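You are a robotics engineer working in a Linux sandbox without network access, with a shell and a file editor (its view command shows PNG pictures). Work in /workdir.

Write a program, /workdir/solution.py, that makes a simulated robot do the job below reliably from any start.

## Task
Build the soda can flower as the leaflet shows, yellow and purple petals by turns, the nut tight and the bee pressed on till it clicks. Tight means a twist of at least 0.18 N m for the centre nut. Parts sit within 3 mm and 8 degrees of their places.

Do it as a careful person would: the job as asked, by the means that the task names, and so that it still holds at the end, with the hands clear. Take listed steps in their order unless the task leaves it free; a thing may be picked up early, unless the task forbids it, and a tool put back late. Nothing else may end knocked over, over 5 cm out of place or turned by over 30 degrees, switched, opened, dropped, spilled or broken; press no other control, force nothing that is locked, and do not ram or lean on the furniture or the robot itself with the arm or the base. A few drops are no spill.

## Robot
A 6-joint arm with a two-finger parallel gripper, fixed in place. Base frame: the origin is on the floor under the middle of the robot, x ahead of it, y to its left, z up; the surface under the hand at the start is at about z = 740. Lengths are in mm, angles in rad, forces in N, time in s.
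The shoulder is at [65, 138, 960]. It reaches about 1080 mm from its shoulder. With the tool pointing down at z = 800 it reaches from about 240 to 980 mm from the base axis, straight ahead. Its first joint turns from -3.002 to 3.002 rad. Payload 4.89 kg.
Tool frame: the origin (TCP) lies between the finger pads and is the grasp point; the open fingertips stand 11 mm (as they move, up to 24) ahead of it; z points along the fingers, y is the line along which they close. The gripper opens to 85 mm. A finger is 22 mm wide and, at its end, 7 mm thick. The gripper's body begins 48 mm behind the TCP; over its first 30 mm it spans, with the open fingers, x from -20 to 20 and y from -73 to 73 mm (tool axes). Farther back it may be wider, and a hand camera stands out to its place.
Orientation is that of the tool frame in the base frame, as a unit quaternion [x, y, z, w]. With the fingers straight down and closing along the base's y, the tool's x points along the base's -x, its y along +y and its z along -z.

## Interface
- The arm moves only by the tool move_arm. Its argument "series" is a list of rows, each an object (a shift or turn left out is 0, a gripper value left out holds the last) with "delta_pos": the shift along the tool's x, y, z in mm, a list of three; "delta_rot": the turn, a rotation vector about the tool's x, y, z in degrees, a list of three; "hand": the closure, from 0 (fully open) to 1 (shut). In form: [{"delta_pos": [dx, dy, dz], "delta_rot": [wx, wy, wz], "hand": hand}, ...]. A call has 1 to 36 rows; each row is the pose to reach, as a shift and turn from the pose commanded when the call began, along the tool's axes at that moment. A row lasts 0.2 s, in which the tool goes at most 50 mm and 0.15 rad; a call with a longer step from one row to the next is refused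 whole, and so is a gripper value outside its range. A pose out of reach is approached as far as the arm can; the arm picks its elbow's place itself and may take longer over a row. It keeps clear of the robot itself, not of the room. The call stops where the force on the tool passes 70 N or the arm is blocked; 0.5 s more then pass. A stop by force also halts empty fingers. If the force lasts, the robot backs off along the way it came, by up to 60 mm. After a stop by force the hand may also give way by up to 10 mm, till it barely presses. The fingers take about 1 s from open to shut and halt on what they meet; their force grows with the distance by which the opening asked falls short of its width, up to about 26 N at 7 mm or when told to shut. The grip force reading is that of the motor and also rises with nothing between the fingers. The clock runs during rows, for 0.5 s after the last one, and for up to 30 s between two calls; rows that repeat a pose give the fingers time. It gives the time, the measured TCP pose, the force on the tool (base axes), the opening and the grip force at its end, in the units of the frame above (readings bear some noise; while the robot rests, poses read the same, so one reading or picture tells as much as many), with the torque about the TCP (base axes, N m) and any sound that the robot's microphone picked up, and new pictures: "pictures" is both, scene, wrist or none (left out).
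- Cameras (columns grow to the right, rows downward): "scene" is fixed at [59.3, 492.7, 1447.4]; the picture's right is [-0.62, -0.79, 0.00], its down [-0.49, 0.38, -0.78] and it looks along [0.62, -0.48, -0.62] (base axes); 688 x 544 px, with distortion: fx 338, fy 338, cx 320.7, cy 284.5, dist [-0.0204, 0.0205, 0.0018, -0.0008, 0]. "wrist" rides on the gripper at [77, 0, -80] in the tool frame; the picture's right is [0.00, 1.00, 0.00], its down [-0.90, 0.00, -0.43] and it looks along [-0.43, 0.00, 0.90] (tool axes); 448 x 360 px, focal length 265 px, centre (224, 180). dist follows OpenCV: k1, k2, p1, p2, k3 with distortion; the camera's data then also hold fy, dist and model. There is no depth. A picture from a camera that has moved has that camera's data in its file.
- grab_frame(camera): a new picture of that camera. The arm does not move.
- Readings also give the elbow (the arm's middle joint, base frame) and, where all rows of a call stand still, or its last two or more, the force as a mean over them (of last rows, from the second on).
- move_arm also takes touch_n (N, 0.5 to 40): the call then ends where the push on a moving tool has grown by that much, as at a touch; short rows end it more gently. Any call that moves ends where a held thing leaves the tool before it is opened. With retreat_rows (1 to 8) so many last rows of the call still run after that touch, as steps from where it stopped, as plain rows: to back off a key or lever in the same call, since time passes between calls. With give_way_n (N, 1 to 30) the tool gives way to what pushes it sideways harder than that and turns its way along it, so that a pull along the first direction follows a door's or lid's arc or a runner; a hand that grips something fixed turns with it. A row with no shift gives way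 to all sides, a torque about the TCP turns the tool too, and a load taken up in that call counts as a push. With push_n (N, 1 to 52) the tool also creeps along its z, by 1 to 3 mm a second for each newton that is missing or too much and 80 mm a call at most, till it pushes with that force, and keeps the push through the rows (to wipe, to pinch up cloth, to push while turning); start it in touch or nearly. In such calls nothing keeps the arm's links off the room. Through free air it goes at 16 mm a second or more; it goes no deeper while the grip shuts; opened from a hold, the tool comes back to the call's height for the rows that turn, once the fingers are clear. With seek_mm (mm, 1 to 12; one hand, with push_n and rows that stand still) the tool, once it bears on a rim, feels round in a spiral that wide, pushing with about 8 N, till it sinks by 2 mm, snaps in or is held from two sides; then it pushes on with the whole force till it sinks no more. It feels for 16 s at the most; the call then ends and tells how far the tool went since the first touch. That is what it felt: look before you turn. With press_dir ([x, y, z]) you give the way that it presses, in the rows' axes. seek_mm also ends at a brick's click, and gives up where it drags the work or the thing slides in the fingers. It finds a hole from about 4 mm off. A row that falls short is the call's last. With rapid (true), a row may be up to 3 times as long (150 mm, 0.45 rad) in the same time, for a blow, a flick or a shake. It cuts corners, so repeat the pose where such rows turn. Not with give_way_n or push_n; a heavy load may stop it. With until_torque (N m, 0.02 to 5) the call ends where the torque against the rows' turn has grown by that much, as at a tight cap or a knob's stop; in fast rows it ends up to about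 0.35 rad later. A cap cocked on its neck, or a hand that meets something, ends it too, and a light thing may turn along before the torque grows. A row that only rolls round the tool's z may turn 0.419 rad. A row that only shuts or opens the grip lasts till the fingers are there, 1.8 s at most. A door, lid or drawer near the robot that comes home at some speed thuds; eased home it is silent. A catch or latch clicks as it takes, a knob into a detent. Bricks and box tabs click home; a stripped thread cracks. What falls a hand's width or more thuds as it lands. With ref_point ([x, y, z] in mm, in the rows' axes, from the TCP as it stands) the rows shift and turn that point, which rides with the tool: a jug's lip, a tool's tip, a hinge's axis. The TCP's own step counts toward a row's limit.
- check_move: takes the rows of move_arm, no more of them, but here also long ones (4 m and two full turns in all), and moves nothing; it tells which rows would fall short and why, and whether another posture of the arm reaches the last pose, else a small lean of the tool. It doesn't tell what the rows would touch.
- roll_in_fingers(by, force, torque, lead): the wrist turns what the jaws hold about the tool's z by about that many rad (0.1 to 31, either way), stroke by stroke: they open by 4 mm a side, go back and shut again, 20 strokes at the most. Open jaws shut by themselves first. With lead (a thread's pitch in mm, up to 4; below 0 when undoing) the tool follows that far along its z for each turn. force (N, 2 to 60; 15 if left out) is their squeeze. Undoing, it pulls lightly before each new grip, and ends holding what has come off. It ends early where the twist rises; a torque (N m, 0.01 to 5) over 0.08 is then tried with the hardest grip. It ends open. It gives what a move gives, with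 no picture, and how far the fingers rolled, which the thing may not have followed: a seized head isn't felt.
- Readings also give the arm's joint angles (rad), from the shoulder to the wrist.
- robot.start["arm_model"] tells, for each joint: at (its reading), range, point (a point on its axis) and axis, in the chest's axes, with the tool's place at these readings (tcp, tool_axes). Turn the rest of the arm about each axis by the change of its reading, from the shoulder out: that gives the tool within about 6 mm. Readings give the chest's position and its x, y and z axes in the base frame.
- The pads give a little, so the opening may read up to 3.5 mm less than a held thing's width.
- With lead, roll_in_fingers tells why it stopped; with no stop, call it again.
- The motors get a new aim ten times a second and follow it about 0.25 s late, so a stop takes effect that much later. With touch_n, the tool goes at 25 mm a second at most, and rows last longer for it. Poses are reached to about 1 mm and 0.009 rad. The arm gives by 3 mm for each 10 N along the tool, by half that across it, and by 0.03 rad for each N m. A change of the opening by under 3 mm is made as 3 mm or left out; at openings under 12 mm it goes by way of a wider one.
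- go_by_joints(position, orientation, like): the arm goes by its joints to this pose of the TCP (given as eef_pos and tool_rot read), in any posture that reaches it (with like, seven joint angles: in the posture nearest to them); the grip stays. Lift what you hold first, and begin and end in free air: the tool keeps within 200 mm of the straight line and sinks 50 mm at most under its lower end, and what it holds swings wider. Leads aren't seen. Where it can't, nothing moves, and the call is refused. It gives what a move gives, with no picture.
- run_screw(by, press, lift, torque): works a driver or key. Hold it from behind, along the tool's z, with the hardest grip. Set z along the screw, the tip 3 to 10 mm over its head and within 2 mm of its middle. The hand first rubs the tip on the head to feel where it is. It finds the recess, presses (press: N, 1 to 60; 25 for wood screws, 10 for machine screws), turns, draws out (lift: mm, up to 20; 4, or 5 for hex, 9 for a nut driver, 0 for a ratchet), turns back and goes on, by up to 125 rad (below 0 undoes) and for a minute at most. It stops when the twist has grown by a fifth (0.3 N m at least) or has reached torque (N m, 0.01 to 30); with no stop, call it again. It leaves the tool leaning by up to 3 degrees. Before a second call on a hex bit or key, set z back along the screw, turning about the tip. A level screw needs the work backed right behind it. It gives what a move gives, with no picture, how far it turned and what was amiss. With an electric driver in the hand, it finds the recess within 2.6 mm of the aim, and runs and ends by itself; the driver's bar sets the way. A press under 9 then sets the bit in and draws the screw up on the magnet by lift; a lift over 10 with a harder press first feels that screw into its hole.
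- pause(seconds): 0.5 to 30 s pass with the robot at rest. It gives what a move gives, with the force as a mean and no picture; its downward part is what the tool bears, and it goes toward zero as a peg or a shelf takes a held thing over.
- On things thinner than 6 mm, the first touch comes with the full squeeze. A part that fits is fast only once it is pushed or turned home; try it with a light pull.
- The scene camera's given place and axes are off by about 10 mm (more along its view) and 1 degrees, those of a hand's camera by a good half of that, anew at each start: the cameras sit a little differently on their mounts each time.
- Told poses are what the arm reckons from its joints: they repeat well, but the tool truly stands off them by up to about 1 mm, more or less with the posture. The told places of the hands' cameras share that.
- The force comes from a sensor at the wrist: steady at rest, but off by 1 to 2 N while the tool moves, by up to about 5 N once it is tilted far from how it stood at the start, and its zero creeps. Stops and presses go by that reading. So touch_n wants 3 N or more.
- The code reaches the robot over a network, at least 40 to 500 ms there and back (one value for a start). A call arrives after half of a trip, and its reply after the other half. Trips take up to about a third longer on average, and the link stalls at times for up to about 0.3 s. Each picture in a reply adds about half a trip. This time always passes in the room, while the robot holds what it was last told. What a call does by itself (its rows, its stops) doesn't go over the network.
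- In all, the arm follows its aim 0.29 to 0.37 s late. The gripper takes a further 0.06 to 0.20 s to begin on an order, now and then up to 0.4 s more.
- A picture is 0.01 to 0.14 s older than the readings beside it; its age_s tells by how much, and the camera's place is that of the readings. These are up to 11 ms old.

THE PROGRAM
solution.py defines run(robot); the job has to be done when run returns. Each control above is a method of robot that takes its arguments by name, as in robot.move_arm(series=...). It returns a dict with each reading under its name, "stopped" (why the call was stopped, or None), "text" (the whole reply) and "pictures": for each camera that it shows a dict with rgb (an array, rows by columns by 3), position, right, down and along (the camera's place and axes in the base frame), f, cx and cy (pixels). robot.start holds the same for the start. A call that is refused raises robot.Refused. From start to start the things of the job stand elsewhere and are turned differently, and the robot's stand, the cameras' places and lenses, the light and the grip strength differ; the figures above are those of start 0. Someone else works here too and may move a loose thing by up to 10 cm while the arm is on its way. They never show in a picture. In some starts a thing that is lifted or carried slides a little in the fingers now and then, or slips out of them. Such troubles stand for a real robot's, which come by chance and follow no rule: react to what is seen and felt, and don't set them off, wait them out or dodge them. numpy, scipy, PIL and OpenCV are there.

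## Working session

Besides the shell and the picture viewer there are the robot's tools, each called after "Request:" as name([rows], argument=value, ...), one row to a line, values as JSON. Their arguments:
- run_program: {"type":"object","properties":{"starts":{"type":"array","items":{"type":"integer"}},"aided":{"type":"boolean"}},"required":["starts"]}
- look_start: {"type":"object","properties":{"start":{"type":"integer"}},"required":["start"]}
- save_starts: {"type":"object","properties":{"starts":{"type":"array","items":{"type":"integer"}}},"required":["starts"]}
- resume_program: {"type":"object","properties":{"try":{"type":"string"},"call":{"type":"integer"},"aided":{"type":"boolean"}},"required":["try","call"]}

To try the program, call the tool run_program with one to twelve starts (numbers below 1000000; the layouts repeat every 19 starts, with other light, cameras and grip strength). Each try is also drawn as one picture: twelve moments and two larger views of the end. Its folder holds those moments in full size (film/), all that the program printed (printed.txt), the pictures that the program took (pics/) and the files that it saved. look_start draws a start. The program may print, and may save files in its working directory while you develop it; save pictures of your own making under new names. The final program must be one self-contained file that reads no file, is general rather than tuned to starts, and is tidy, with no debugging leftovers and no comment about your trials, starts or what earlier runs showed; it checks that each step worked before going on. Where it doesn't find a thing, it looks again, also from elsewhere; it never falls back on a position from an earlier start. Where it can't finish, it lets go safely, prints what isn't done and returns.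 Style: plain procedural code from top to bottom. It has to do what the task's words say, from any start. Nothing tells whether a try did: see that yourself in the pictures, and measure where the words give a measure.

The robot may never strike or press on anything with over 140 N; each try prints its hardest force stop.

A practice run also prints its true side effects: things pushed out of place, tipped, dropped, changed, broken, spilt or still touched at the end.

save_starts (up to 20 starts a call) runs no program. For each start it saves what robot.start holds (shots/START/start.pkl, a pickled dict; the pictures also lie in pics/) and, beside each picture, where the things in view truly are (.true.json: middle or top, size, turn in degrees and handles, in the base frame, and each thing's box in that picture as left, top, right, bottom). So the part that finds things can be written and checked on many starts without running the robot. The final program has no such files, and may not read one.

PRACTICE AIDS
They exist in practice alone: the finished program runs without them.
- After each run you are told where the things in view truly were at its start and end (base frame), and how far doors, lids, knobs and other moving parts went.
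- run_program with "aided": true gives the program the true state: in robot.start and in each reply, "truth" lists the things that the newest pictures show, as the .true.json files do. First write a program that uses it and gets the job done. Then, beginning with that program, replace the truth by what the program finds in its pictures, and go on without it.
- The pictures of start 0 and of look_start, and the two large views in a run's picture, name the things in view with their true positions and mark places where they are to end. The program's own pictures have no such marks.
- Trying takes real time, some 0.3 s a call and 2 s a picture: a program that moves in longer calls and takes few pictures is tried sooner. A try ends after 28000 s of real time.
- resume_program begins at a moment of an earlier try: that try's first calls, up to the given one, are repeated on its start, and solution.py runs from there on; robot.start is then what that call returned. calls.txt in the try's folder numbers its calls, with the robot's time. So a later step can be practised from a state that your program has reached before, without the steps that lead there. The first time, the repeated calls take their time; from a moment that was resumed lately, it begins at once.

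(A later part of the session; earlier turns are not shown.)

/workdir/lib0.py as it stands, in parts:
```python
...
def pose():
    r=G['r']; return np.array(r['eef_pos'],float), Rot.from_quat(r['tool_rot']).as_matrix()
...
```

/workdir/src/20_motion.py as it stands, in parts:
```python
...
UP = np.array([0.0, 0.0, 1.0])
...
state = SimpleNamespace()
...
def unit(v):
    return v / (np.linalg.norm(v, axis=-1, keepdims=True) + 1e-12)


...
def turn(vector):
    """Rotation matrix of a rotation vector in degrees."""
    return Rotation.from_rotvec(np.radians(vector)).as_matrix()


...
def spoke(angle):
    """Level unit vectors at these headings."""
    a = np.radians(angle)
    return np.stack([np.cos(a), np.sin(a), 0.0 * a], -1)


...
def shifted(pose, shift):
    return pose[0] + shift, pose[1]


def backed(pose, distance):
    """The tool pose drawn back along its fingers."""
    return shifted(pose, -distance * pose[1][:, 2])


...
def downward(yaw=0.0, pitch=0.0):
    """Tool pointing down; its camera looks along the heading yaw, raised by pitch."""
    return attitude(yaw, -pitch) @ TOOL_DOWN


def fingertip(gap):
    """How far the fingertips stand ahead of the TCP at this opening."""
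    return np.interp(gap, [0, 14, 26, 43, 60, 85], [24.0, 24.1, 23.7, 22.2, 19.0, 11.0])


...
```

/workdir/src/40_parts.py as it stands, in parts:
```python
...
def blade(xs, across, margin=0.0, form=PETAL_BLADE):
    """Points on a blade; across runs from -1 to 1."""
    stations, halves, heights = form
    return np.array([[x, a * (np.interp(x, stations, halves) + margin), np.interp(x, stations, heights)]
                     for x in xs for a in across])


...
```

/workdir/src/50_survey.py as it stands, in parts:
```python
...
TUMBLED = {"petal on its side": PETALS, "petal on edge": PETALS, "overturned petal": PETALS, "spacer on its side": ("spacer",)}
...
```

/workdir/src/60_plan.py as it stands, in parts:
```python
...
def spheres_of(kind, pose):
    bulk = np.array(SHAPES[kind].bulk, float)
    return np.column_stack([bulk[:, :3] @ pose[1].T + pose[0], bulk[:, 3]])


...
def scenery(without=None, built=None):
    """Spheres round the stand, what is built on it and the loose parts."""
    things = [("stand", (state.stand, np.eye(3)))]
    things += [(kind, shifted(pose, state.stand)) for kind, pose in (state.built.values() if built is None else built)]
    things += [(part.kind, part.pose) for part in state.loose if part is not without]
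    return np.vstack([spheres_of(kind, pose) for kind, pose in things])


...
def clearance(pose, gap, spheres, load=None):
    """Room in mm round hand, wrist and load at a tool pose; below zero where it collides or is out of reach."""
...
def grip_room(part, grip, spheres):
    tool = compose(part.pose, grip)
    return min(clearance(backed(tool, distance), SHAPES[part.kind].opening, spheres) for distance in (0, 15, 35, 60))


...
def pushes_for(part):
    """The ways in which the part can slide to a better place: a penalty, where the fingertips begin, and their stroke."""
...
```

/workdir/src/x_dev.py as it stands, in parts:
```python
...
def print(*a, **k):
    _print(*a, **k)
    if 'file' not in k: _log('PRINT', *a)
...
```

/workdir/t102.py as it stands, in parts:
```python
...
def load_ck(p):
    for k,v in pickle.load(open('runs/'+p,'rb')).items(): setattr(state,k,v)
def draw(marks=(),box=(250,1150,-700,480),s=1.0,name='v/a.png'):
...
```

```bash
cd /workdir && cat dev.py t102.py src/x_res6.py src/x_dev.py && cat src/40_parts.py
```

```text
import glob,sys,time,pickle
for f in sorted(glob.glob('/workdir/src/[0-9]*.py')): exec(compile(open(f).read(),f,'exec'))
from tl import ld,sheet
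PAL=np.uint8([(120,150,120),(255,255,255),(160,160,170),(230,180,120),(255,240,0),(0,200,0),(170,0,220),(110,50,20),(255,90,40),(0,0,0),(0,0,120)])
def pal(v):
    l=v.labels; im=PAL[np.log2(np.maximum(l&1023,1)).astype(int)].copy(); im[l&1024>0]//=2; im[l==HIDDEN]=(0,0,120); return im
def load(s,names=None):
    R=[ld(f'/workdir/data/{s}/s{k}.pkl') for k in range(15)]
    state.tint=table_tint([r['pictures']['wrist']['rgb'] for r in R[:10]]); state.mount=np.zeros(6)
    state.shoulder=np.array([60,0,960.])
    return [take_view(r) for r in R]
def rgb(v): return v.smooth.clip(0,255).astype(np.uint8)
def crop(v,p,outl=(),half=60,s=3,img=None):
    c=project(v,np.array(p,float)); im=cv2.getRectSubPix(rgb(v) if img is None else img,(2*half,2*half),tuple(map(float,c)))
    im=cv2.resize(im,None,fx=s,fy=s,interpolation=cv2.INTER_CUBIC)
    for o,pose in outl:
        for u,w in (project(v,visible_outline(o,pose,v)[0])-c+half)*s-.5: cv2.circle(im,(int(round(u)),int(round(w))),1,(255,0,0),-1)
    return im
def rv(d,n):
    r=ld(f'/workdir/runs/{d.replace("/","_start")}/r{n:03d}.pkl'); r['pictures']['wrist']['rgb']=cv2.imdecode(r['pictures']['wrist']['rgb'],1)
    state.tint,state.mount=(r['tint'] if r['tint'] is not None else rv(d,20 if n<20 else n+3) and state.tint),r['mount']; v=take_view(r); v.n=n; v.truth=r.get('truth',[]); v.rgb=r['pictures']['wrist']['rgb']; return v
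import re
def nums(s): return [np.array(list(map(float,g.split()))) for g in re.findall(r'\(([-\d. ]+)\)',s)]
def pose_of(p,e): return p,Rotation.from_euler('ZYX',e,degrees=True).as_matrix()
def holds(d):
    """(n, held before, hub fit) for first in-hand petal views of a run"""
    L=open(f'/workdir/runs/{d.replace("/","_start")}/log.txt').read().split('\n'); out=[]; kind=None; n=0; first=False
    for i,l in enumerate(L):
        if l.startswith(' pick'): kind=l.split()[1]; first=True
        if l.startswith('    #'): n=int(l.split()[0][1:])
        if l.startswith('  held before') and first:
            first=False; p,e=nums(l); p,R=pose_of(p,e); out.append((kind,n,(p,TOOL_DOWN@R),pose_of(*nums(L[i+3])[:2])))
    return out
def resid(v,points,tangents,reach=3):
    pix,nrm,w=edges_near(v,points,tangents,reach); e=((pix-project(v,points))*nrm).sum(1)
    return np.where((w>0.3)&(labels_at(v,points)!=HIDDEN),e,np.nan),nrm
def surveys(d):
    """for each complete look round of a run: (picture numbers up to its last stock line, that line)"""
    out=[]; pics=None
    for l in open(f'/workdir/runs/{d.replace("/","_start")}/log.txt'):
        if l.startswith(' look_afresh'): pics=[]; out.append([pics,''])
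        elif l.startswith(('STEP','SHIFT')): pics=None
        elif pics is not None and l.startswith('    #') and 'PIC' in l: pics.append(int(l.split()[0][1:]))
        elif pics is not None and l.startswith('  closer'): out[-1][1]=l
    return out
def load_ck(p):
    for k,v in pickle.load(open('/workdir/runs/'+p,'rb')).items(): setattr(state,k,v)
from dev import *
def load_ck(p):
    for k,v in pickle.load(open('runs/'+p,'rb')).items(): setattr(state,k,v)
def draw(marks=(),box=(250,1150,-700,480),s=1.0,name='v/a.png'):
    x0,x1,y0,y1=box; im=np.full((int((x1-x0)*s),int((y1-y0)*s),3),255,np.uint8)
    px=lambda p:(int((y1-p[1])*s),int((x1-p[0])*s))
    for p in GRID[state.table.bare]: cv2.circle(im,px(p),int(3*s)+1,(200,235,200),-1)
    P=state.obstacles.data; P=P[np.argsort(P[:,2])]
    for p in P: c=int(np.clip((p[2]-740)/280,0,1)*255); cv2.circle(im,px(p),int(3*s),(255-c,80,c),-1)
    for q in scenery(): cv2.circle(im,px(q),int(q[3]*s),(0,0,0),1)
    for p,r in marks: cv2.circle(im,px(p),int(r*s),(0,140,255),1)
    cv2.imwrite(name,im); return im
if __name__=='__main__':
    load_ck('068_start78/ck776.pkl')
    part=[p for p in state.loose if p.kind in TUMBLED][0]
    print(part.pose[0],state.stand)
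    state.reply={'finger_gap':85}
    tool,stroke=choose_push(part); print(tool[0],Rotation.from_matrix(tool[1]@TOOL_DOWN).as_euler('ZYX',degrees=True),stroke)
    p,R=pose_of(np.array([857.3,-65.9,917.7]),[-120,-34,2]); R=R@TOOL_DOWN
    print(clearance((p,R),0,scenery()),clearance((p,R),85,scenery()),arm_posture(p,R))
    b=hand_spheres(0)
    draw([(p+R@q[:3],q[3]) for q in b]+[(q,60) for q in arm_posture(p,R)[3]],s=0.7)

_build, _do = build, do_step
def do_step(name, kind):
    _L.steps -= 1
    if _L.steps < 0: raise Stuck('enough')
    _do(name, kind)
def build():
    q = open('/workdir/queue.txt').read().split('\n'); open('/workdir/queue.txt', 'w').write('\n'.join(q[1:]))
    ck, _L.steps, quick = eval(q[0])
    vars(state).update(_pk.load(open('/workdir/runs/' + ck, 'rb')))
    take_reply(state.robot.pause(seconds=0.5))
    if quick: clear_flower()
    if _L.steps: _build()


# ---- development wrapper
import pickle as _pk, time as _tm, os as _os, copy as _cp, traceback as _tb
_L = SimpleNamespace(n=0, fit=0, f=None, truth={})
def _log(*a):
    if _L.f is None: _L.f = open('log.txt', 'w')
    print(*a, file=_L.f, flush=True)
def _r(v, d=1): return '(' + ' '.join(('%.' + str(d) + 'f') % x for x in np.ravel(v)) + ')'
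def _ypr(R): return Rotation.from_matrix(R).as_euler('ZYX', degrees=True)
def _ps(pose): return _r(pose[0]) + _r(_ypr(pose[1]))
class _Robot:
    def __init__(s, r): s.r = r; s.start = r.start; s.Refused = r.Refused
    def __getattr__(s, name):
        def call(**k):
            rep = getattr(s.r, name)(**k); _L.n += 1
            heard = [l for l in rep['text'].split('\n') if l.startswith('heard')]
            st = (rep['stopped'] or '')[:110]
            if st.startswith('the force on the tool changed'): st = 'TOUCH'
            R = Rotation.from_quat(rep['tool_rot']).as_matrix() @ TOOL_DOWN
            _log('    #%d %.0fs' % (_L.n, rep['time_s']), name[:4], 'T' if 'touch_n' in k else '', _r(rep['eef_pos']), _r(_ypr(R), 0), 'F', _r(rep['wrist_force']), 'g', rep['finger_gap'], 'PIC' if rep.get('pictures') else '', st, *heard)
            if rep.get('pictures'):
                q = dict(rep); q['pictures'] = {'wrist': dict(rep['pictures']['wrist'])}
                q['pictures']['wrist']['rgb'] = cv2.imencode('.png', q['pictures']['wrist']['rgb'])[1]
                q['mount'], q['tint'] = state.mount, state.tint
                _pk.dump(q, open('r%03d.pkl' % _L.n, 'wb'))
            _L.last = rep
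            return rep
        return call
def _wrap(name, before=None, after=None):
    f = globals()[name]
    def g(*a, **k):
        if before: before(*a, **k)
        out = f(*a, **k)
        if after: after(out, *a, **k)
        return out
    globals()[name] = g
def _tv(out, reply): out.n = _L.n if reply is _L.last else -1; out.truth = reply.get('truth', [])
_wrap('take_view', after=_tv)
def _near(views, p):
    T = [t for v in views for t in getattr(v, 'truth', [])]
    if not T: return ''
    t = min(T, key=lambda t: np.linalg.norm(np.array(t['centre']) - p))
    return 'truth %s %s yaw %s tilt %s' % (t['name'][:8], _r(t['centre']), t.get('yaw'), t.get('tilt')) if np.linalg.norm(np.array(t['centre']) - p) < 60 else ''
def _fp(out, outline, guess, views, *a, **k):
    _L.last_fit = out
    if out[0] >= getattr(_L, 'best', 0): _L.best, _L.best_fit = out[0], out
    if getattr(_L, 'quiet', 0): return
    _pk.dump([(v.n, project(v, visible_outline(outline, out[1], v)[0])) for v in views], open('f%03d_%d.pkl' % (_L.n, _L.fit), 'wb')); _L.fit += 1
    _log('   fit%d' % (_L.fit - 1), 'share %.2f' % out[0], _ps(out[1]), 'moved', _r(out[1][0] - guess[0]), _r(Rotation.from_matrix(out[1][1] @ guess[1].T).as_rotvec(degrees=True)))
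_wrap('fit_pose', after=_fp)
def _q(d):
    def f(*a, **k): _L.quiet = getattr(_L, 'quiet', 0) + d
    return f
for _n in ('find_parts', 'calibrate', 'track_hub', 'check_hold', 'tab_offset'): _wrap(_n, _q(1), _q(-1))
_wrap('calibrate', after=lambda out, *a: _log('  calib', len(out[0]), round(out[1], 2), _r(state.mount, 2)))
_wrap('take_stock', after=lambda out, *a: _log('  stock', *['%s%s%.2f' % (p.kind[:3], _r(p.pose[0], 0), p.score) for p in state.loose]))
_wrap('recheck', after=lambda out, part, views: _log('  recheck %.2f' % part.score, _near(views, middle_of(part.kind, part.pose))))
_wrap('check_hold', lambda part, v: setattr(_L, 'best', 0) or part.clearness == 0.3 and _log('  held before', _ps((part.gripped[0], TOOL_DOWN @ part.gripped[1]))), lambda out, part, v: _log('  held after ', _ps((part.held[0], TOOL_DOWN @ part.held[1])), '%.2f %.2f' % (_L.best, part.clearness)))
_wrap('measure_part', after=lambda out, kind, pose, views: kind in TUMBLED and not getattr(_L, 'quiet', 0) and _log('  measure', kind, '%.2f' % out[0], _ps(out[1])))
_wrap('look_closer', after=lambda out, v: _log('  closer', *['%s%s%.2f' % (p.kind, _ps(p.pose), p.score) for p in state.loose if p.kind in TUMBLED], 'missing', list(filter(is_missing, SHAPES))))
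_wrap('resting_place', after=lambda out, part: _log('  resting', out and _ps(out)))
_wrap('count_petals', after=lambda out, v: _log('  slots', ''.join(state.built[i][0][0] if i in state.built else '.' for i in range(10))))
_wrap('stem_top', after=lambda out, v: _log('  stem', _r(out - state.stand)))
_wrap('track_flower', after=lambda out, views: _log('  track', out, _ps(hub_pose()) if 'hub' in state.built else _r(state.stand), _near(views, level(state.stand, 890 if 'hub' in state.built else 837))))
_wrap('tab_offset', lambda *a: setattr(_L, 'best', 0), lambda out, *a: _log('  tab', _r(out, 2), '%.2f' % _L.best_fit[0], _ps(_L.best_fit[1])))
_wrap('touch_stem', after=lambda out, *a: _log('  touched %.2f' % out, 'predicted %.2f' % (STEM_TOP - (state.aim[1] @ (state.load.held[0] + state.load.held[1] @ TAB_END))[2])))
_wrap('is_seated', _q(1), lambda out, name, v: (_q(-1)(), _log('  seated', name, out)))
_wrap('has_shifted', _q(1), lambda out, *a: (_q(-1)(), _log('  shifted', out)))
_wrap('stray_petal', _q(1), lambda out, *a: (_q(-1)(), _log('  stray', out and out.kind + _ps(out.pose) + '%.2f' % out.score)))
_wrap('edge_share', _q(1), _q(-1))
def _cb(*a): _q(1)(); _L.best = 0
def _ca(out, seat, v): _q(-1)(); _log('  crooked', out, '%.2f dz %.1f swing %.1f' % (_L.best_fit[0], _L.best_fit[1][0][2] - seat[0][2], swing(_L.best_fit[1][1], seat[1])))
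_wrap('is_crooked', _cb, _ca)
_wrap('look_at', after=lambda out, m, *a: _log('  look_at', _r(m), out and state.loose[-1].kind + _ps(state.loose[-1].pose) + '%.2f' % state.loose[-1].score))
def _ck():
    _pk.dump({k: v for k, v in vars(state).items() if k not in ('robot', 'reply')}, open('ck%03d.pkl' % _L.n, 'wb'))
_wrap('do_step', lambda name, kind: (_log('STEP', name, kind, '#%d' % _L.n), _ck()))
_wrap('shift_part', lambda part: (_log('SHIFT', part.kind, _ps(part.pose), '#%d' % _L.n), _ck()))
_wrap('pick_up', lambda part, *a: _log(' pick', part.kind, _ps(part.pose)))
for _n in ('look_closer', 'put_down', 'push_out', 'lift_away', 'clear_flower', 'look_for_knobs', 'look_afresh', 'tidy_up', 'find_flower', 'thread', 'set_petal', 'let_go'): _wrap(_n, lambda *a, _n=_n, **k: _log(' ' + _n))
_print = print
def print(*a, **k):
    _print(*a, **k)
    if 'file' not in k: _log('PRINT', *a)
_run = run
def run(robot):
    try: _run(_Robot(robot))
    except Exception: _log(_tb.format_exc()); _print(_tb.format_exc()[-600:])
    _print('calls', _L.n, 'time', _L.last['time_s'])
# ---------------------------------------------------------------- shapes of the parts
# A ring part's origin is the middle of its underside. A petal's origin is the foot of its
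# knob, with z up the knob and x towards the blade.

TABLE_Z, STEM_TOP, HUB_THICK, SLOT_RADIUS, DOME_HOLE = 740.0, 934.0, 14.0, 44.0, 13.0
KNOB_RADIUS, KNOB_HEIGHT = 6.27, 16.45
TAB = np.array([4.77, 2.4, -11.7])
TAB_END = TAB * UP
SLOT = np.array([5.3, 2.75])
STEM_OVER_HUB = 40.8
TAB_AIM = np.array([0.31, 0.02, 1.3])

# Blades as stations along x, with the half width and the height of the edge there.
PETAL_BLADE = ([7, 14, 22, 30, 38, 46, 54, 60, 65, 68], [5.1, 7.7, 11.6, 14.5, 16.05, 15.7, 13.2, 9.5, 5.3, 2.2],
               [3.1, 5.85, 8.45, 11.05, 13.2, 14.9, 15.85, 16.3, 16.5, 16.5])
LEAF_BLADE = ([14, 22, 30, 38, 46, 54, 60, 65], [6.5, 9.9, 12.6, 14.0, 13.6, 10.7, 7.4, 3.3],
              [4.4, 6.7, 8.8, 10.8, 12.8, 13.3, 13.6, 13.4])
SEPAL_BLADE = [13, 18, 23, 28, 33], [5.3, 6.6, 7.2, 6.9, 5.1], [3.8, 4.7, 5.7, 6.5, 6.8]


def ring(radius, z, count=12, first=0.0):
    return radius * spoke(first + np.arange(count) * 360 / count) + z * UP


def arms(radii, z, count):
    return np.vstack([ring(radius, z, count) for radius in radii])


def arc(radius, z, angles):
    return radius * spoke(angles) + z * UP, spoke(angles + 90)


def circle(radius, z, count=28):
    return arc(radius, z, np.arange(count) * 360 / count)


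def flanks(radius, heights, eye):
    """The two sides of an upright cylinder as the eye sees them."""
    aside = np.degrees(np.arccos(min(1.0, radius / np.hypot(eye[0], eye[1]))))
    points = np.array([radius * spoke(heading(eye) + s * aside) + z * UP for s in (-1, 1) for z in heights])
    return points, np.tile(UP, (len(points), 1))


def joined(*curves):
    return np.vstack([c[0] for c in curves]), np.vstack([c[1] for c in curves])


def blade(xs, across, margin=0.0, form=PETAL_BLADE):
    """Points on a blade; across runs from -1 to 1."""
    stations, halves, heights = form
    return np.array([[x, a * (np.interp(x, stations, halves) + margin), np.interp(x, stations, heights)]
                     for x in xs for a in across])


def knob_outline(eye):
    far_top = arc(KNOB_RADIUS, KNOB_HEIGHT, heading(-eye) + np.linspace(-70, 70, 11))
    near_foot = arc(KNOB_RADIUS, 0.0, heading(eye) + np.linspace(-60, 60, 7))
    return joined(far_top, near_foot, flanks(KNOB_RADIUS, np.linspace(3, 15, 7), eye))


def tab_outline(eye):
    """The edges that bound the tab as the eye sees it, as far as the knob leaves them in sight."""
    points, tangents = [], []
    for axis, along in enumerate(np.eye(3)[[1, 0]]):
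        for side in (-1, 1):
            face, facing = side * TAB * np.eye(3)[axis], side * eye[axis] > TAB[axis]
            if facing != (eye[2] < TAB[2]):
                points += [face + TAB_END + s * along * TAB for s in np.linspace(-0.55, 0.55, 7)]
                tangents += [along] * 7
            for end in (-1, 1):
                if facing and end * eye @ along < TAB @ along:
                    points += [face + end * along * TAB + z * UP for z in np.linspace(-10.5, -5, 6)]
                    tangents += [UP] * 6
    points, tangents = np.reshape(points, (-1, 3)), np.reshape(tangents, (-1, 3))
    passing = points - (eye - points) * points[:, 2:] / np.maximum(eye[2] - points[:, 2:], 1e-6)
    seen = np.hypot(passing[:, 0], passing[:, 1]) > KNOB_RADIUS + 0.8
    return points[seen], tangents[seen]


def blade_edges(xs, form=PETAL_BLADE):
    behind, points, ahead = (blade(xs + step, (-1, 1), 0.0, form) for step in (-2, 0, 2))
    return points, unit(ahead - behind)


def collar_outline(form, count, height):
    """The top of a collar and the edges of the blades round it."""
    points, tangents = blade_edges(np.arange(form[0][0], form[0][-1], 4.0), form)
    blades = [(points @ attitude(yaw).T, tangents @ attitude(yaw).T) for yaw in np.arange(count) * 360 / count]
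    return joined(*blades, circle(9, height), circle(4.4, height - 1, 16))


def blade_outline(eye):
    return blade_edges(np.linspace(14, 64, 18))


def petal_outline(eye):
    return joined(blade_edges(np.linspace(10, 64, 19)), knob_outline(eye))


def whole_petal_outline(eye):
    return joined(petal_outline(eye), tab_outline(eye))


def petal_top_outline(eye):
    """What shows of a petal's knob and blade between the fingers."""
    far_top = arc(KNOB_RADIUS, KNOB_HEIGHT, heading(-eye) + np.linspace(-60, 60, 9))
    near_foot = arc(KNOB_RADIUS, 0.0, heading(eye) + np.linspace(-50, 50, 7))
    return joined(far_top, near_foot, blade_edges(np.linspace(28, 66, 11)))


def held_petal_outline(eye):
    return joined(tab_outline(eye), petal_top_outline(eye))


def slot_outline(index):
    out, along = spoke(36 * index), spoke(36 * index + 90)
    points = [(SLOT_RADIUS + r) * out + s * SLOT[1] * along for r in (-3, -1, 1, 3) for s in (-1, 1)]
    points += [(SLOT_RADIUS + r * SLOT[0]) * out + s * along for r in (-1, 1) for s in (-0.8, 0.8)]
    return np.array(points) + (HUB_THICK - 0.9) * UP, np.array([out] * 8 + [along] * 4)


def hub_outline(eye, free=range(10)):
    points, tangents = circle(54.65, HUB_THICK, 20)
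    return joined((points - 4 * tangents, tangents), (points + 4 * tangents, tangents), *map(slot_outline, free))


def slot_window(index, eye):
    """The edges of the patch in which the eye sees through a slot."""
    middle, axes = SLOT_RADIUS * spoke(36 * index), attitude(36 * index)
    eye = (eye - middle) @ axes
    sides = [(x, s * SLOT[1], 0) for x in np.arange(-4.5, 4.6, 0.5) for s in (-1, 1)]
    ends = [(s * SLOT[0], y, 0) for y in (-1.5, -0.5, 0.5, 1.5) for s in (-1, 1)]
    along = np.array([(1.0, 0, 0)] * len(sides) + [(0, 1.0, 0)] * len(ends))
    edges = []
    for z, other in ((HUB_THICK - 1, 0), (0, HUB_THICK - 1)):
        rim = np.array(sides + ends) + z * UP
        passing = rim + (eye - rim) * (other - z) / (eye[2] - z)
        seen = (abs(passing[:, :2]) < SLOT - 0.8 * along[:, :2]).all(1)
        edges.append((rim[seen] @ axes.T + middle, along[seen] @ axes.T))
    return joined(*edges)


def raised_hub_outline(eye, free):
    """The hub against what lies below it: its rim and the windows of its free slots."""
    points, tangents = circle(54.65, HUB_THICK, 20)
    return joined(*[(points + s * tangents, tangents) for s in (-6.5, -4, 4, 6.5)], *[slot_window(index, eye) for index in free])


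def wing_points(grow, count):
    a = np.radians(np.arange(count) * 360 / count)
    return np.vstack([np.column_stack([-1.0 + grow * 7.0 * np.cos(a), side * (12.2 + grow * 10.8 * np.sin(a)),
                                       27.4 + 0 * a]) for side in (-1, 1)])


def bee_outline(eye):
    points = wing_points(1.0, 20)
    tangents = np.vstack([np.roll(wing, 1, 0) - np.roll(wing, -1, 0) for wing in np.split(points, 2)])
    return points, unit(tangents)


def tube_outline(eye):
    """A spacer seen from any side: its flanks, the end that faces the eye and the rim of the other end."""
    near, far = (16.0, 0.0) if eye[2] > 8 else (0.0, 16.0)
    return joined(flanks(8.5, np.linspace(2, 14, 6), eye), circle(4.4, near, 12), arc(8.5, near, heading(-eye) + np.linspace(-70, 70, 9)),
                  arc(8.5, far, heading(eye) + np.linspace(-70, 70, 9)))


def stand_outline(eye):
    return joined(circle(66.0, 54.0, 48), circle(57.0, 53.0, 32))


def stem_outline(eye):
    top = STEM_TOP - TABLE_Z
    return joined(flanks(4.0, top - np.arange(2, 11, 2), eye), arc(4.0, top - 0.8, heading(-eye) + np.linspace(-80, 80, 13)))


KNOB_MARKS = np.vstack([ring(3.5, z, 4) for z in (4, 9, 14)])
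ANY_BUT = {name: " ".join(other for other in PALETTE if other != name) for name in PALETTE}

HUB_FROM_AFAR = [(np.vstack([ring(33, 14), ring(50, 14, 10, 18)]), "wood"), (ring(62, 14, 20), ANY_BUT["wood"])]


def slot_match(hub, views):
    """How well the views show a slot's mouth or a knob at each of the hub's ten places."""
    mouth = np.array([(x, y, -0.5) for x in (-3, 0, 3) for y in (-1.5, 1.5)])
    seats = SLOT_RADIUS * spoke(36 * np.arange(10)) + HUB_THICK * UP
    poses = hub[0] + seats @ hub[1].T, np.array([hub[1] @ attitude(36 * index) for index in range(10)])
    return np.maximum(colour_match([(mouth, ANY_BUT["wood"] + " dark")], *poses, views),
                      colour_match([(KNOB_MARKS, "brown black")], *poses, views)).mean()


def petal_marks(colour):
    return [(KNOB_MARKS, "brown black"),
            (blade((14, 20, 27, 34, 41, 48, 54), (-0.7, -0.25, 0.25, 0.7)), colour + " white"),
            (blade((16, 24, 32, 40, 48, 56, 63), (-1, 1), 3.5), ANY_BUT[colour].replace("white", ""))]


def shape(**facts):
    """What is known of a kind of part.

    marks: groups of points with the colours that they show. outline: its edges, for an eye.
    sure: the least score that counts as a match.
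    seeds: colours, height and area of the patch that gives it away; middle: that patch's middle.
    rests: pitch, roll and height of the middle as it may lie; play: how far it may be off that.
    period: the turn after which it looks the same. bulk: spheres (x, y, z, radius) that cover it.
    width, opening, tips: how it is gripped. downs: penalty, pitch and roll for setting it down.
    """
    usual = dict(sure=0.55, middle=0 * UP, rests=[(0, 0, 0)], play=0.0, downs=[(0, 0, 0)], hull=np.zeros((1, 3)))
    return SimpleNamespace(**{**usual, **facts})


SHAPES = {
    "spacer": shape(
        marks=[(ring(7, 16), "wood yellow"), (ring(1.2, 15, 4), "dark"), (ring(19, 8), "table")],
        outline=lambda eye: joined(circle(8.5, 16), circle(4.4, 15, 16)), seeds=[("wood yellow", 9, 120, 700)],
        period=0, width=16.5, opening=34, tips=5, bulk=[(0, 0, 8, 11)]),
    "leaves": shape(
        marks=[(np.array([(s * x, y, 7) for s in (-1, 1) for x in (30, 40, 50) for y in (-6, 0, 6)]), "green white"),
               (ring(1.2, 11, 4), "dark"),
               (np.array([(x, s * y, 7) for s in (-1, 1) for x, y in ((-45, 21), (-18, 16), (0, 19), (18, 16), (45, 21))]), "table")],
        outline=lambda eye: collar_outline(LEAF_BLADE, 2, 12), seeds=[("green white", 8, 1500, 4200)],
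        period=180, width=17.9, opening=34, tips=4, bulk=[(x, 0, 6, 14) for x in range(-56, 57, 16)]),
    "calyx": shape(
        marks=[(arms((17, 23, 29), 9, 5), "green white"), (ring(1.2, 15, 4), "dark"),
               (np.vstack([ring(30, 9, 5, 36), ring(48, 9, 10)]), "table")],
        outline=lambda eye: collar_outline(SEPAL_BLADE, 5, 16), seeds=[("green white", 9, 1500, 4800)],
        period=72, width=17.7, opening=30, tips=9, bulk=[(*point, 13) for point in arms((10, 28), 6, 5)]),
    "hub": shape(
        marks=[(np.vstack([ring(28, 14), ring(46, 14, 10, 18)]), "wood yellow white"),
               (arms((42, 44, 46), 13.5, 10), "dark"), (ring(66, 7, 16), ANY_BUT["wood"])],
        outline=hub_outline, seeds=[("wood white", 12, 7500, 13000)],
        period=36, width=26, opening=42, tips=16, bulk=[(*point, 7) for point in arms((24, 37, 48), 7, 20)] + [(0, 0, 13, 14)]),
    "dome": shape(
        marks=[(arms((9, 17), 14, 8), "white grey"), (ring(1.2, 13.6, 4), "dark"), (ring(35, 8, 16), "table")],
        outline=lambda eye: joined(circle(4.4, 13.6), circle(21.5, 16)), seeds=[("white grey", 12, 1100, 3200)],
        period=0, width=52, opening=68, tips=3, bulk=[(*point, 13) for point in ring(15, 8, 6)]),
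    "nut": shape(
        marks=[(ring(10, 14), "brown"), (ring(1.2, 13.5, 4), "dark"), (ring(23, 8, 16), "table")],
        outline=lambda eye: joined(circle(13.7, 14, 36), circle(4.2, 14, 16)), seeds=[("brown black", 9, 450, 1300)],
        period=0, width=27.5, opening=44, tips=6.5, bulk=[(0, 0, 7, 15)]),
    "bee": shape(
        marks=[(wing_points(0.55, 8), "white grey"), (ring(1.8, 21, 5) + [11.6, 0, 0], "dark"),
               (ring(1.8, 21, 5) + [-9.5, 0, 0], "yellow wood"), (ring(34, 20, 16), "table")],
        outline=bee_outline, seeds=[("white yellow", 26, 120, 1300)],
        period=360, width=47.6, opening=66, tips=12, bulk=[(0, y, 22, 12) for y in (-13, 0, 13)] + [(0, 0, 8, 10)]),
    "stand": shape(
        marks=[(ring(62, 54, 24), "clay brown"), (arms((25, 45), 52, 8), "grey")],
        outline=stand_outline, seeds=[("clay", 50, 11000, 20000)], period=0,
        bulk=[(*point, 14) for z, rim in ((14, 44), (40, 52)) for point in arms((25, rim), z, 20)] + [(0, 0, z, 5) for z in range(60, 191, 10)]),
}
PETAL = dict(period=360, width=12.7, bulk=[(0, 0, 9, 8), (0, 0, -6, 6)] + [(*point, 6) for point in blade(range(16, 68, 10), (-0.6, 0.6))],
             hull=np.vstack([blade(PETAL_BLADE[0], (-1, 1)), ring(KNOB_RADIUS, 0), ring(KNOB_RADIUS, KNOB_HEIGHT),
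                             [TAB * (x, y, 1) for x in (-1, 1) for y in (-1, 1)]]))
for colour in ("yellow", "purple"):
    SHAPES[colour] = shape(
        **PETAL, marks=petal_marks(colour), outline=petal_outline, seeds=[(colour, 22, 250, 2200)], middle=np.array([38, 0, 12]),
        rests=[(3, 0, 31), (4, 0, 22), (22, 0, 10), (42, 0, -2)], play=1.0, opening=18.5, tips=8.5, downs=[(0, 22, 0)])

# Tumbled parts are gripped from a side that is to come up. turns: that side, and how far along it
# the fingers begin. leans: how the tool may lean to it. tips: height of the fingers' lowest corner.
SHAPES["petal on its side"] = shape(
    **PETAL, outline=whole_petal_outline,
    marks=[(KNOB_MARKS, "brown black"), (np.array([(x, 0, z) for x in (-2.5, 2.5) for z in (-9, -6, -3)]), "wood"),
           (np.array([(-13, 0, -10), (-13, 0, -4), (-13, 0, 13), (-13, 0, 19), (13, 0, 19), (0, 0, 26)]), "table"),
           (np.array([(x, 0, z) for x in (-9, 9) for z in (-10, -6)] + [(0, 0, -17)]), ANY_BUT["wood"])],
    seeds=[("wood", 8, 40, 330), ("brown", 8, 80, 400)], middle=2 * UP, rests=[(-13.6, roll, 6.3) for roll in (-90, 90)], play=0.3,
    sure=0.35, opening=19, turns=[(UP, 9.5)], leans=(8, 5, 2), tips=-5.2,
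    downs=[(abs(roll / 3) ** 3, 20 - abs(roll) / 2, roll) for roll in (-13, -9, -5, 5, 9, 13)] + [(200, -13.6, roll) for roll in (-90, 90)])
SHAPES["petal on edge"] = shape(
    **{**PETAL, "width": 2.0}, outline=whole_petal_outline, seeds=[], opening=15, downs=[(0, -13.6, roll) for roll in (-90, 90)])
SHAPES["overturned petal"] = shape(
    **{**PETAL, "width": 9.6}, outline=lambda eye: joined(blade_outline(eye), tab_outline(eye)),
    marks=[(blade((16, 24, 32, 40, 48, 56), (-0.6, 0, 0.6)), "white grey wood"), (ring(1.5, -9, 4), "wood white"),
           (ring(5.5, 9, 8), "brown black wood"), (blade((20, 30, 40, 50, 60, 72), (-1, 1), 4.5), "table")],
    seeds=[("white grey", 5, 700, 2200)], middle=np.array([38, 0, 12]), rests=[(0, 180, 4.5)], play=0.3,
    opening=17, turns=[(spoke(90), -5), (spoke(-90), -5)], leans=(20, 12, 28), tips=-2,
    downs=[(abs(roll) - 90, -13.6, roll) for roll in (-115, -105, -95, 95, 105, 115)])
SHAPES["spacer on its side"] = shape(
    marks=[(np.vstack([ring(5, z, 4, 45) for z in (2.5, 13.5)]), "wood yellow"), (ring(0.8, 0, 3), "dark wood"),
           (np.array([(x, 0, z) for x in (-15, 15) for z in (-5, 8, 21)] + [(0, 0, -9), (0, 0, 25)]), "table")],
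    outline=tube_outline, seeds=[("wood yellow", 9, 120, 700)], middle=8 * UP, rests=[(0, 90, 8.5)], period=180,
    sure=0.62, width=16.5, opening=30, turns=[(UP, 0.5), (-UP, -15.5)], leans=(30, 22, 38), tips=-6.7, bulk=[(0, 0, 8, 11)],
    downs=[(0, 0, 0), (0, 0, 180), (200, 0, 90)], hull=np.vstack([ring(8.5, 0), ring(8.5, 16)]))
```

```bash
cd /workdir && cat src/50_survey.py; ls runs/069_start91 | grep ck | tail -20; cat runs/069_start91/printed.txt
```

```text
# ---------------------------------------------------------------- finding the parts

CELL = 6.0
GRID = np.stack(np.meshgrid(np.arange(180, 1230, CELL), np.arange(-860, 600, CELL), [TABLE_Z], indexing="ij"), -1)[:, :, 0]
NEEDED = {"stand": 1, "hub": 1, "spacer": 3, "leaves": 2, "calyx": 1, "dome": 1, "nut": 1, "bee": 1, "yellow": 5, "purple": 5}
PETALS = ("yellow", "purple")
TUMBLED = {"petal on its side": PETALS, "petal on edge": PETALS, "overturned petal": PETALS, "spacer on its side": ("spacer",)}


def cell_of(point):
    index = np.round((np.asarray(point)[:2] - GRID[0, 0, :2]) / CELL).astype(int)
    return tuple(np.clip(index, 0, np.array(GRID.shape[:2]) - 1))


def morph(mask, operation, radius):
    return cv2.morphologyEx(mask.astype(np.uint8), operation, disc(round(radius / CELL))) > 0


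def map_table(views):
    """Maps where the table is, where it is bare, and where wood, paper or something big stands on it."""
    labels = np.array([labels_at(view, GRID) for view in views])
    seen = np.maximum((labels != HIDDEN).sum(0), 1)
    bare = morph(among(labels, "table").sum(0) > 0.2 * seen, cv2.MORPH_OPEN, 6)
    _, patches, stats, _ = cv2.connectedComponentsWithStats(bare.astype(np.uint8))
    bare = patches == 1 + stats[1:, cv2.CC_STAT_AREA].argmax()
    corners = cv2.boxPoints(cv2.minAreaRect(cv2.findNonZero(bare.astype(np.uint8))))
    top = cv2.fillConvexPoly(np.zeros(bare.shape, np.uint8), np.round(corners).astype(np.int32), 1) > 0
    covered = top & ~morph(bare, cv2.MORPH_OPEN, 12)
    big = morph(morph(covered, cv2.MORPH_OPEN, 80), cv2.MORPH_DILATE, 36) & covered
    wood = sum(among(labels_at(view, GRID + 19 * UP), "wood") for view in views) > 0.55 * seen
    state.table = SimpleNamespace(top=top, bare=bare, big=big, wood=wood, white=among(labels, "white grey").sum(0) > 0.5 * seen)


def views_of(point, views, count):
    """The nearest views that show the point and what is round it."""
    showing = [view for view in views if np.mean(labels_at(view, point + ring(25, 0, 6)) != HIDDEN) > 0.8]
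    return sorted(showing, key=lambda view: np.linalg.norm(view.eye - point))[:count]


def seeds_for(kind, views):
    """Places on the table where patches of the part's colours lie."""
    near_table = morph(state.table.bare, cv2.MORPH_DILATE, 72) & ~state.table.big & (state.table.top | (kind not in TUMBLED))
    seeds = []
    for names, height, least, most in SHAPES[kind].seeds:
        points = np.array([point for view in views for point in blobs(view, names, TABLE_Z + height, least, most)
                           if near_table[cell_of(point)] and angle_between(view.eye - point, UP) < 58])
        while len(points):
            near = np.linalg.norm(points[:, None] - points, axis=2) < 8 + np.sqrt(least) / 6
            group = near[near.sum(1).argmax()]
            seeds.append(points[group].mean(0))
            points = points[~group]
    return seeds


def middle_of(kind, pose):
    return pose[0] + pose[1] @ SHAPES[kind].middle


def spread_of(kind, shift, twist):
    """How far a loose part may be off a guess: three shifts and three turns."""
    shape = SHAPES[kind]
    return [shift, shift, 0.2 + 0.7 * shift * shape.play, twist * shape.play, twist * shape.play, twist if shape.period else 0]


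def search_part(kind, seed, views):
    """The best match for a part near the seed, from the colours alone."""
    shape = SHAPES[kind]
    turns = [(attitude(yaw, pitch, roll), z) for pitch, roll, z in shape.rests
             for yaw in np.arange(0, shape.period or 1, 3 if kind == "hub" else 12)]
    guesses = [(level(seed, TABLE_Z + z) + shift - R @ shape.middle, R)
               for R, z in turns for shift in [0 * UP, *ring(4.5, 0, 6), *ring(9, 0, 10)]]
    return search_pose(shape.marks, guesses, views, spread_of(kind, 2.8, 5))


def mirrored(pose):
    """A petal on its side, with its blade to the other side of its knob."""
    across = unit(np.cross(UP, pose[1][:, 2]))
    return pose[0], (np.eye(3) - 2 * np.outer(across, across)) @ pose[1] * [1, -1, 1]


def measure_part(kind, pose, views):
    """Fits a loose part to the views; gives how sure the fit is, and the pose. A blade on edge shows by its edges alone."""
    shape, on_edge, fits = SHAPES[kind], kind == "petal on its side", []
    for p, R in [pose, mirrored(pose)] if on_edge else [pose]:
        for yaw in range(-24, 25, 8) if kind in TUMBLED else (0,):
            guess = p + (R - attitude(yaw) @ R) @ shape.middle, attitude(yaw) @ R
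            share, fitted = fit_pose(shape.outline, guess, views, spread_of(kind, 4, 5.5), reaches=(3, 2, 1.5))
            edges = share * edge_share(blade_outline, fitted, views) ** 0.5 if on_edge else 0.5 + 0.5 * share
            fits.append((pose_match(shape.marks, fitted, views) ** 2 * edges, fitted))
    return max(fits, key=lambda fit: fit[0])


def find_parts(kind, views, least, count=4):
    """All parts of a kind that the views show, the surest first; each is fitted to so many views."""
    found = []
    for seed in seeds_for(kind, views):
        near = views_of(seed, views, count)
        score, pose = search_part(kind, seed, near) if near else (0, None)
        if score ** 2 > least:
            score, pose = measure_part(kind, pose, near)
            found.append(SimpleNamespace(kind=kind, score=score, pose=pose, stray=False))
    parts = []
    for part in sorted(found, key=lambda part: -part.score):
        if part.score > least and all(apart(middle_of(kind, part.pose), middle_of(kind, other.pose)) > 18 for other in parts):
            parts.append(part)
    return parts


def knobs_among(spots, views, size):
    """The middles of the brown lumps of about this size among the points, the clearest first."""
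    browns = colour_match([(size * np.vstack([np.eye(3), -np.eye(3)]), "brown black")], spots, np.eye(3)[None], views)
    spots, browns, knobs = spots[browns > 0.4], browns[browns > 0.4], []
    browns = browns * colour_match([(ring(16, 0, 8), ANY_BUT["brown"].replace("black", ""))], spots, np.eye(3)[None], views)
    while len(knobs) < 30 and browns.any():
        distances = np.linalg.norm(spots - spots[browns.argmax()], axis=1)
        knobs.append(spots[(distances < 8) & (browns > 0.9 * browns.max())].mean(0))
        browns = browns * (distances > 10)
    return knobs


def petal_among(spots, views, known):
    """A petal that lies anyhow with its knob among the points, if the views show one; known are the feet of the other petals."""
    turns = np.array([attitude(yaw, pitch, roll) for yaw in range(0, 360, 6) for pitch in range(-62, 50, 8) for roll in range(-170, 180, 20)])
    fits = []
    for knob in knobs_among(spots, views, 4.5)[:4]:
        feet = knob - KNOB_HEIGHT / 2 * turns[:, :, 2]
        sunken = feet[:, 2] + (turns[:, 2] @ PETAL["hull"].T).min(1) < TABLE_Z - 5
        likely = np.argsort(sunken - edge_match(blade_edges(np.arange(16, 66, 5.0)), feet, turns, views))[:33]
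        fits += [fit_pose(whole_petal_outline, (feet[index], turns[index]), views, [2, 2, 2, 5, 5, 5]) for index in likely]
    fits = [(share, pose) for share, pose in fits if share > 0.55 and all(np.linalg.norm(pose[0] - foot) > 8 for foot in known)]
    if not fits:
        return None
    share, pose = max(fits, key=lambda fit: fit[0])
    kind = PETALS[0] if pose[1][2, 2] > 0.55 else "petal on edge" if pose[1][2, 2] > -0.7 else "overturned petal"
    return SimpleNamespace(kind=kind, score=share, pose=pose, stray=True)


# ---------------------------------------------------------------- calibration

def calibrate(views, hub):
    """Finds how the camera really sits on the hand from the hub's slots; gives the views that showed them, and the misfit."""
    def hub_pose(x):
        return hub.pose[0] + [x[6], x[7], 0.0], turn([0, 0, x[8]]) @ hub.pose[1]

    points, tangents = hub_outline(UP)
    sightings = []
    for view in views:
        place_camera(view, state.mount)
        seeds = [hub.pose[0]] + [seed for seed in blobs(view, "wood white", TABLE_Z + 12, 6500, 15000) if apart(seed, hub.pose[0]) < 40]
        score, pose = max((search_part("hub", seed, [view]) for seed in seeds), key=lambda fit: fit[0])
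        share, (p, R) = fit_pose(hub_outline, pose, [view], [5, 5, 15, 1, 1, 3], reaches=(4, 2.5, 2, 1.5))
        if score > 0.5 and share > 0.6:
            R = R @ turn([0, 0, -36 * round(heading(hub.pose[1].T @ R[:, 0]) / 36)])
            pixels, normals, weight = edges_near(view, points @ R.T + p, tangents @ R.T, 1.5)
            sightings.append((view, pixels, normals, weight * (labels_at(view, points @ R.T + p) != HIDDEN)))

    def misfit(x):
        p, R = hub_pose(x)
        errors = [x[:6] / [8, 8, 12, 0.7, 0.7, 0.7]]
        for view, pixels, normals, weight in sightings:
            place_camera(view, x[:6])
            errors.append(((project(view, points @ R.T + p) - pixels) * normals).sum(1) * weight)
        return np.concatenate(errors)

    result = least_squares(misfit, np.r_[state.mount, 0, 0, 0], loss="soft_l1", f_scale=0.5)
    state.mount, hub.pose = result.x[:6], hub_pose(result.x)
    return [sighting[0] for sighting in sightings], np.median(abs(result.fun))


ck328.pkl
ck365.pkl
ck410.pkl
ck451.pkl
ck498.pkl
ck533.pkl
ck548.pkl
ck563.pkl
ck578.pkl
ck594.pkl
ck609.pkl
ck679.pkl
ck725.pkl
ck763.pkl
ck834.pkl
ck871.pkl
ck944.pkl
ck959.pkl
ck974.pkl
ck989.pkl
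Setback: no yellow is in sight
Setback: the petal on its side slipped out of the fingers
Setback: the purple petal has slid in the fingers
Setback: the purple slipped out of the fingers
Setback: the petal on edge cannot be reached where it lies
Setback: the petal on edge cannot be reached where it lies
Setback: a part is not where it was left
Setback: the petal on edge cannot be reached where it lies
Setback: the petal on edge cannot be reached where it lies
Setback: the petal on edge cannot be reached where it lies
Setback: the petal on edge cannot be reached where it lies
Setback: the petal on edge cannot be reached where it lies
Stopped because the petal on edge cannot be reached where it lies
Not done: yellow, yellow, purple, purple, dome, nut, bee
calls 1815 time 5323.8
```

```bash
cd /workdir && cat > t120.py <<'EOF'
from t102 import *
load_ck('069_start91/ck1395.pkl')
state.reply={'finger_gap':85}
print(state.stand,[(p.kind,p.pose[0].round(),p.stray) for p in state.loose], list(state.built))
part=[p for p in state.loose if p.kind in TUMBLED][0]
print(part.pose[0], Rotation.from_matrix(part.pose[1]).as_euler('ZYX',degrees=True))
t=time.time(); P=pushes_for(part); print(len(P),time.time()-t)
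for pen,s,st in P: print(round(pen,1),s.round(),st.round())
draw([(q,q[3]) for q in spheres_of(part.kind,part.pose)],box=(600,1050,-350,150),s=2)
EOF
python3 t120.py; ls runs/069_start91/ck1*
```

```text
[768.42587724 -91.73028379 740.        ] [('dome', array([ 410., -307.,  740.]), False), ('nut', array([520.,  66., 740.]), False), ('purple', array([731.,  69., 760.]), False), ('petal on its side', array([847., -89., 747.]), False), ('yellow', array([ 455., -139.,  752.]), False), ('purple', array([ 454., -441.,  752.]), False)] ['spacer52', 'leaves68', 'spacer80', 'leaves96', 'spacer108', 'calyx124', 'hub', 0, 1, 2, 5, 6, 7]
[847.03158009 -88.74519624 746.64493069] [ 87.59614762 -14.26862802 -90.09652829]
22 0.05896401405334473
193.1 [816. -89. 740.] [52.  0.  0.]
199.0 [816. -89. 740.] [82.  0.  0.]
198.9 [816. -89. 740.] [122.   0.   0.]
192.3 [819. -99. 740.] [49. 18.  0.]
187.2 [ 825. -107.  740.] [39. 33.  0.]
185.9 [ 834. -111.  740.] [24. 42.  0.]
183.5 [ 834. -111.  740.] [39. 68.  0.]
188.8 [ 843. -112.  740.] [ 8. 44.  0.]
185.7 [ 843. -112.  740.] [13. 74.  0.]
163.5 [ 843. -112.  740.] [ 20. 113.   0.]
192.2 [ 851. -110.  740.] [-8. 43.  0.]
182.8 [ 851. -110.  740.] [-13.  73.   0.]
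158.9 [ 851. -110.  740.] [-20. 112.   0.]
189.4 [ 859. -109.  740.] [-23.  39.   0.]
179.8 [ 859. -109.  740.] [-38.  65.   0.]
211.8 [832.  -3. 740.] [  9. -51.   0.]
201.6 [832.  -3. 740.] [ 14. -81.   0.]
192.5 [832.  -3. 740.] [  21. -120.    0.]
203.6 [809. -23. 740.] [ 26. -45.   0.]
206.4 [809. -23. 740.] [ 41. -71.   0.]
195.1 [813. -60. 740.] [ 40. -33.   0.]
193.8 [818. -78. 740.] [ 49. -18.   0.]
runs/069_start91/ck1004.pkl
runs/069_start91/ck1019.pkl
runs/069_start91/ck102.pkl
runs/069_start91/ck1034.pkl
runs/069_start91/ck1049.pkl
runs/069_start91/ck1064.pkl
runs/069_start91/ck1079.pkl
runs/069_start91/ck1094.pkl
runs/069_start91/ck1109.pkl
runs/069_start91/ck1124.pkl
runs/069_start91/ck1139.pkl
runs/069_start91/ck1154.pkl
runs/069_start91/ck1169.pkl
runs/069_start91/ck1184.pkl
runs/069_start91/ck119.pkl
runs/069_start91/ck1199.pkl
runs/069_start91/ck1214.pkl
runs/069_start91/ck1229.pkl
runs/069_start91/ck1244.pkl
runs/069_start91/ck1259.pkl
runs/069_start91/ck1274.pkl
runs/069_start91/ck1289.pkl
runs/069_start91/ck1304.pkl
runs/069_start91/ck1319.pkl
runs/069_start91/ck1334.pkl
runs/069_start91/ck1349.pkl
runs/069_start91/ck136.pkl
runs/069_start91/ck1364.pkl
runs/069_start91/ck1379.pkl
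runs/069_start91/ck1395.pkl
runs/069_start91/ck1456.pkl
runs/069_start91/ck1507.pkl
runs/069_start91/ck157.pkl
runs/069_start91/ck1578.pkl
runs/069_start91/ck1634.pkl
runs/069_start91/ck1691.pkl
runs/069_start91/ck1756.pkl
runs/069_start91/ck1813.pkl
runs/069_start91/ck198.pkl
```

View /workdir/v/a.png

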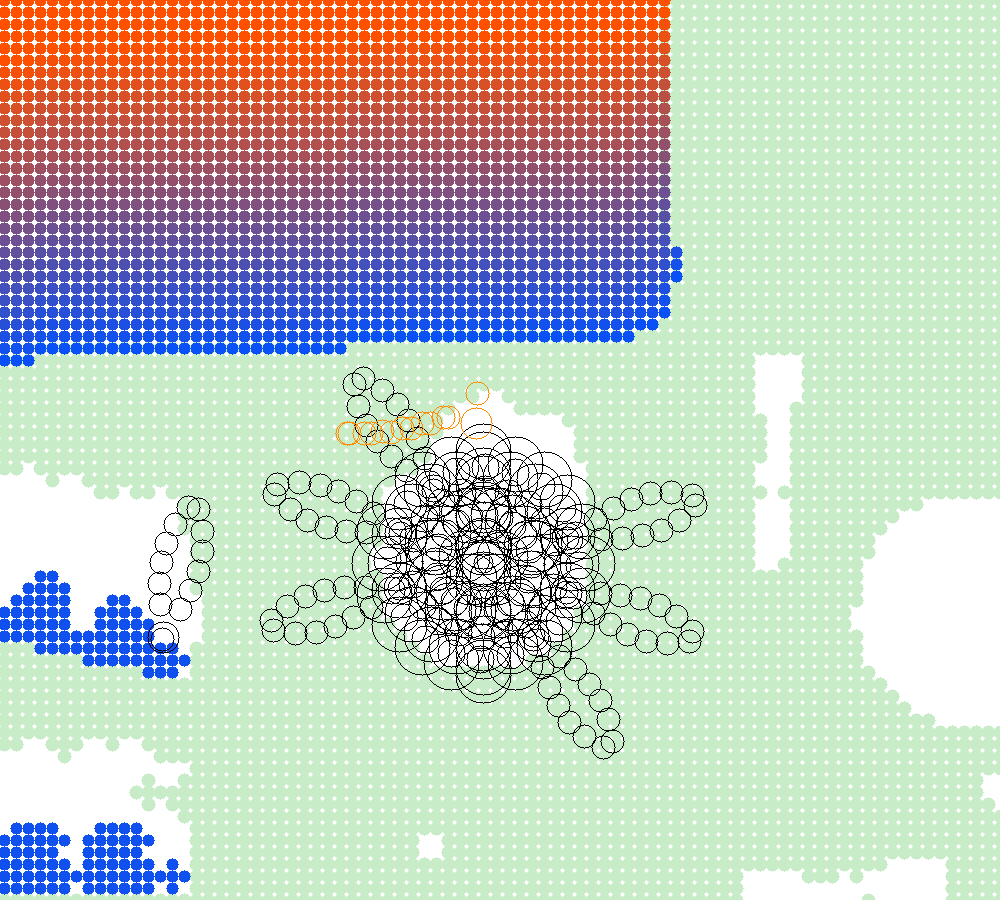

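```bash
cd /workdir && cat > t121.py <<'EOF'
from t102 import *
load_ck('069_start91/ck1395.pkl')
state.reply={'finger_gap':85}
part=[p for p in state.loose if p.kind in TUMBLED][0]
part.kind='petal on edge'
sp=scenery(part)
side=np.sign(part.pose[1][2,1]); normal=unit(np.array([-0.2,-0.2*side,1.0]))
for x in (26,34,42,50,58):
  row=[]
  for lean in range(-80,81,10):
    z=turn(lean*normal)@unit(np.array([0,-side,-0.2])); tip=blade([x],[side])[0]+9*z
    row.append(max(grip_room(part,(tip-fingertip(0)*z,np.column_stack([np.cross(y,z),y,z])),sp) for y in (normal,-normal)))
  print(x,np.round(row).astype(int))
P=pushes_for(part); spheres=scenery(); res=[]
for pen,start,stroke in P:
  best=(-1e9,)
  for lean in (0,20,35,48,58,66):
    for sd in range(0,360,15) if lean else [0]:
      for yaw in range(0,360,30):
        R=turn(lean*spoke(sd+90))@downward(yaw+sd)
        tool=start+(3+11*np.sin(np.radians(lean)))*UP-fingertip(0)*R[:,2],R
        r=clearance(tool,0,spheres)
        if r>best[0] and r>-15:
          r=min(r,*[clearance(backed(tool,d),0,spheres) for d in (20,45,70)],*[clearance(shifted(tool,s*stroke),0,sp) for s in (0,.3,.6,1)])
        if r>best[0]: best=(r,lean,sd,yaw)
  print(start.round(),stroke.round(),np.round(best,1))
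EOF
time python3 t121.py
```

```text
26 [-1000 -1000   -41   -43   -45   -42   -42   -39   -43   -41   -40   -42
   -44   -22   -17   -14 -1000]
34 [-1000 -1000   -41   -42   -41   -38   -37   -47   -41   -44   -36   -42
   -41   -21   -17   -14 -1000]
42 [-1000 -1000   -42   -44   -35   -37   -37   -43   -40   -40   -38   -38
   -37   -19   -13   -11 -1000]
50 [-1000 -1000   -39   -37   -40   -37   -41   -43   -40   -37   -41   -40
   -31   -17   -13    -8 -1000]
58 [-1000 -1000   -42   -38   -31   -35   -43   -41   -45   -35   -42   -42
   -25   -15   -13    -8 -1000]
[816. -89. 740.] [52.  0.  0.] [-36.9  58.   60.    0. ]
[816. -89. 740.] [82.  0.  0.] [-36.9  58.   60.    0. ]
[816. -89. 740.] [122.   0.   0.] [-36.9  58.   60.    0. ]
[819. -99. 740.] [49. 18.  0.] [-38.3  35.   30.    0. ]
[ 825. -107.  740.] [39. 33.  0.] [-15.5  48.   60.   30. ]
[ 834. -111.  740.] [24. 42.  0.] [ -2.9  48.  270.   90. ]
[ 834. -111.  740.] [39. 68.  0.] [ -6.5  48.  270.   90. ]
[ 843. -112.  740.] [ 8. 44.  0.] [ -5.  58. 270.  90.]
[ 843. -112.  740.] [13. 74.  0.] [ -6.6  48.  270.   90. ]
[ 843. -112.  740.] [ 20. 113.   0.] [-15.  20.  30. 120.]
[ 851. -110.  740.] [-8. 43.  0.] [ -6.5  58.  270.   60. ]
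[ 851. -110.  740.] [-13.  73.   0.] [ -9.5  35.   60.  270. ]
[ 851. -110.  740.] [-20. 112.   0.] [ -7.8  35.   60.  270. ]
[ 859. -109.  740.] [-23.  39.   0.] [ -6.6  58.  270.   60. ]
[ 859. -109.  740.] [-38.  65.   0.] [-15.1  35.   60.   90. ]
[832.  -3. 740.] [  9. -51.   0.] [  8.1  35.   75.  270. ]
[832.  -3. 740.] [ 14. -81.   0.] [ -6.6  35.   75.  270. ]
[832.  -3. 740.] [  21. -120.    0.] [-10.3  35.   60.  270. ]
[809. -23. 740.] [ 26. -45.   0.] [ -0.4  35.   60.  270. ]
[809. -23. 740.] [ 41. -71.   0.] [-10.6  58.  105.   30. ]
[813. -60. 740.] [ 40. -33.   0.] [-23.4  48.   60.   60. ]
[818. -78. 740.] [ 49. -18.   0.] [-38.2  58.   60.    0. ]
real	0m11.709s
user	0m11.747s
sys	0m0.092s
```

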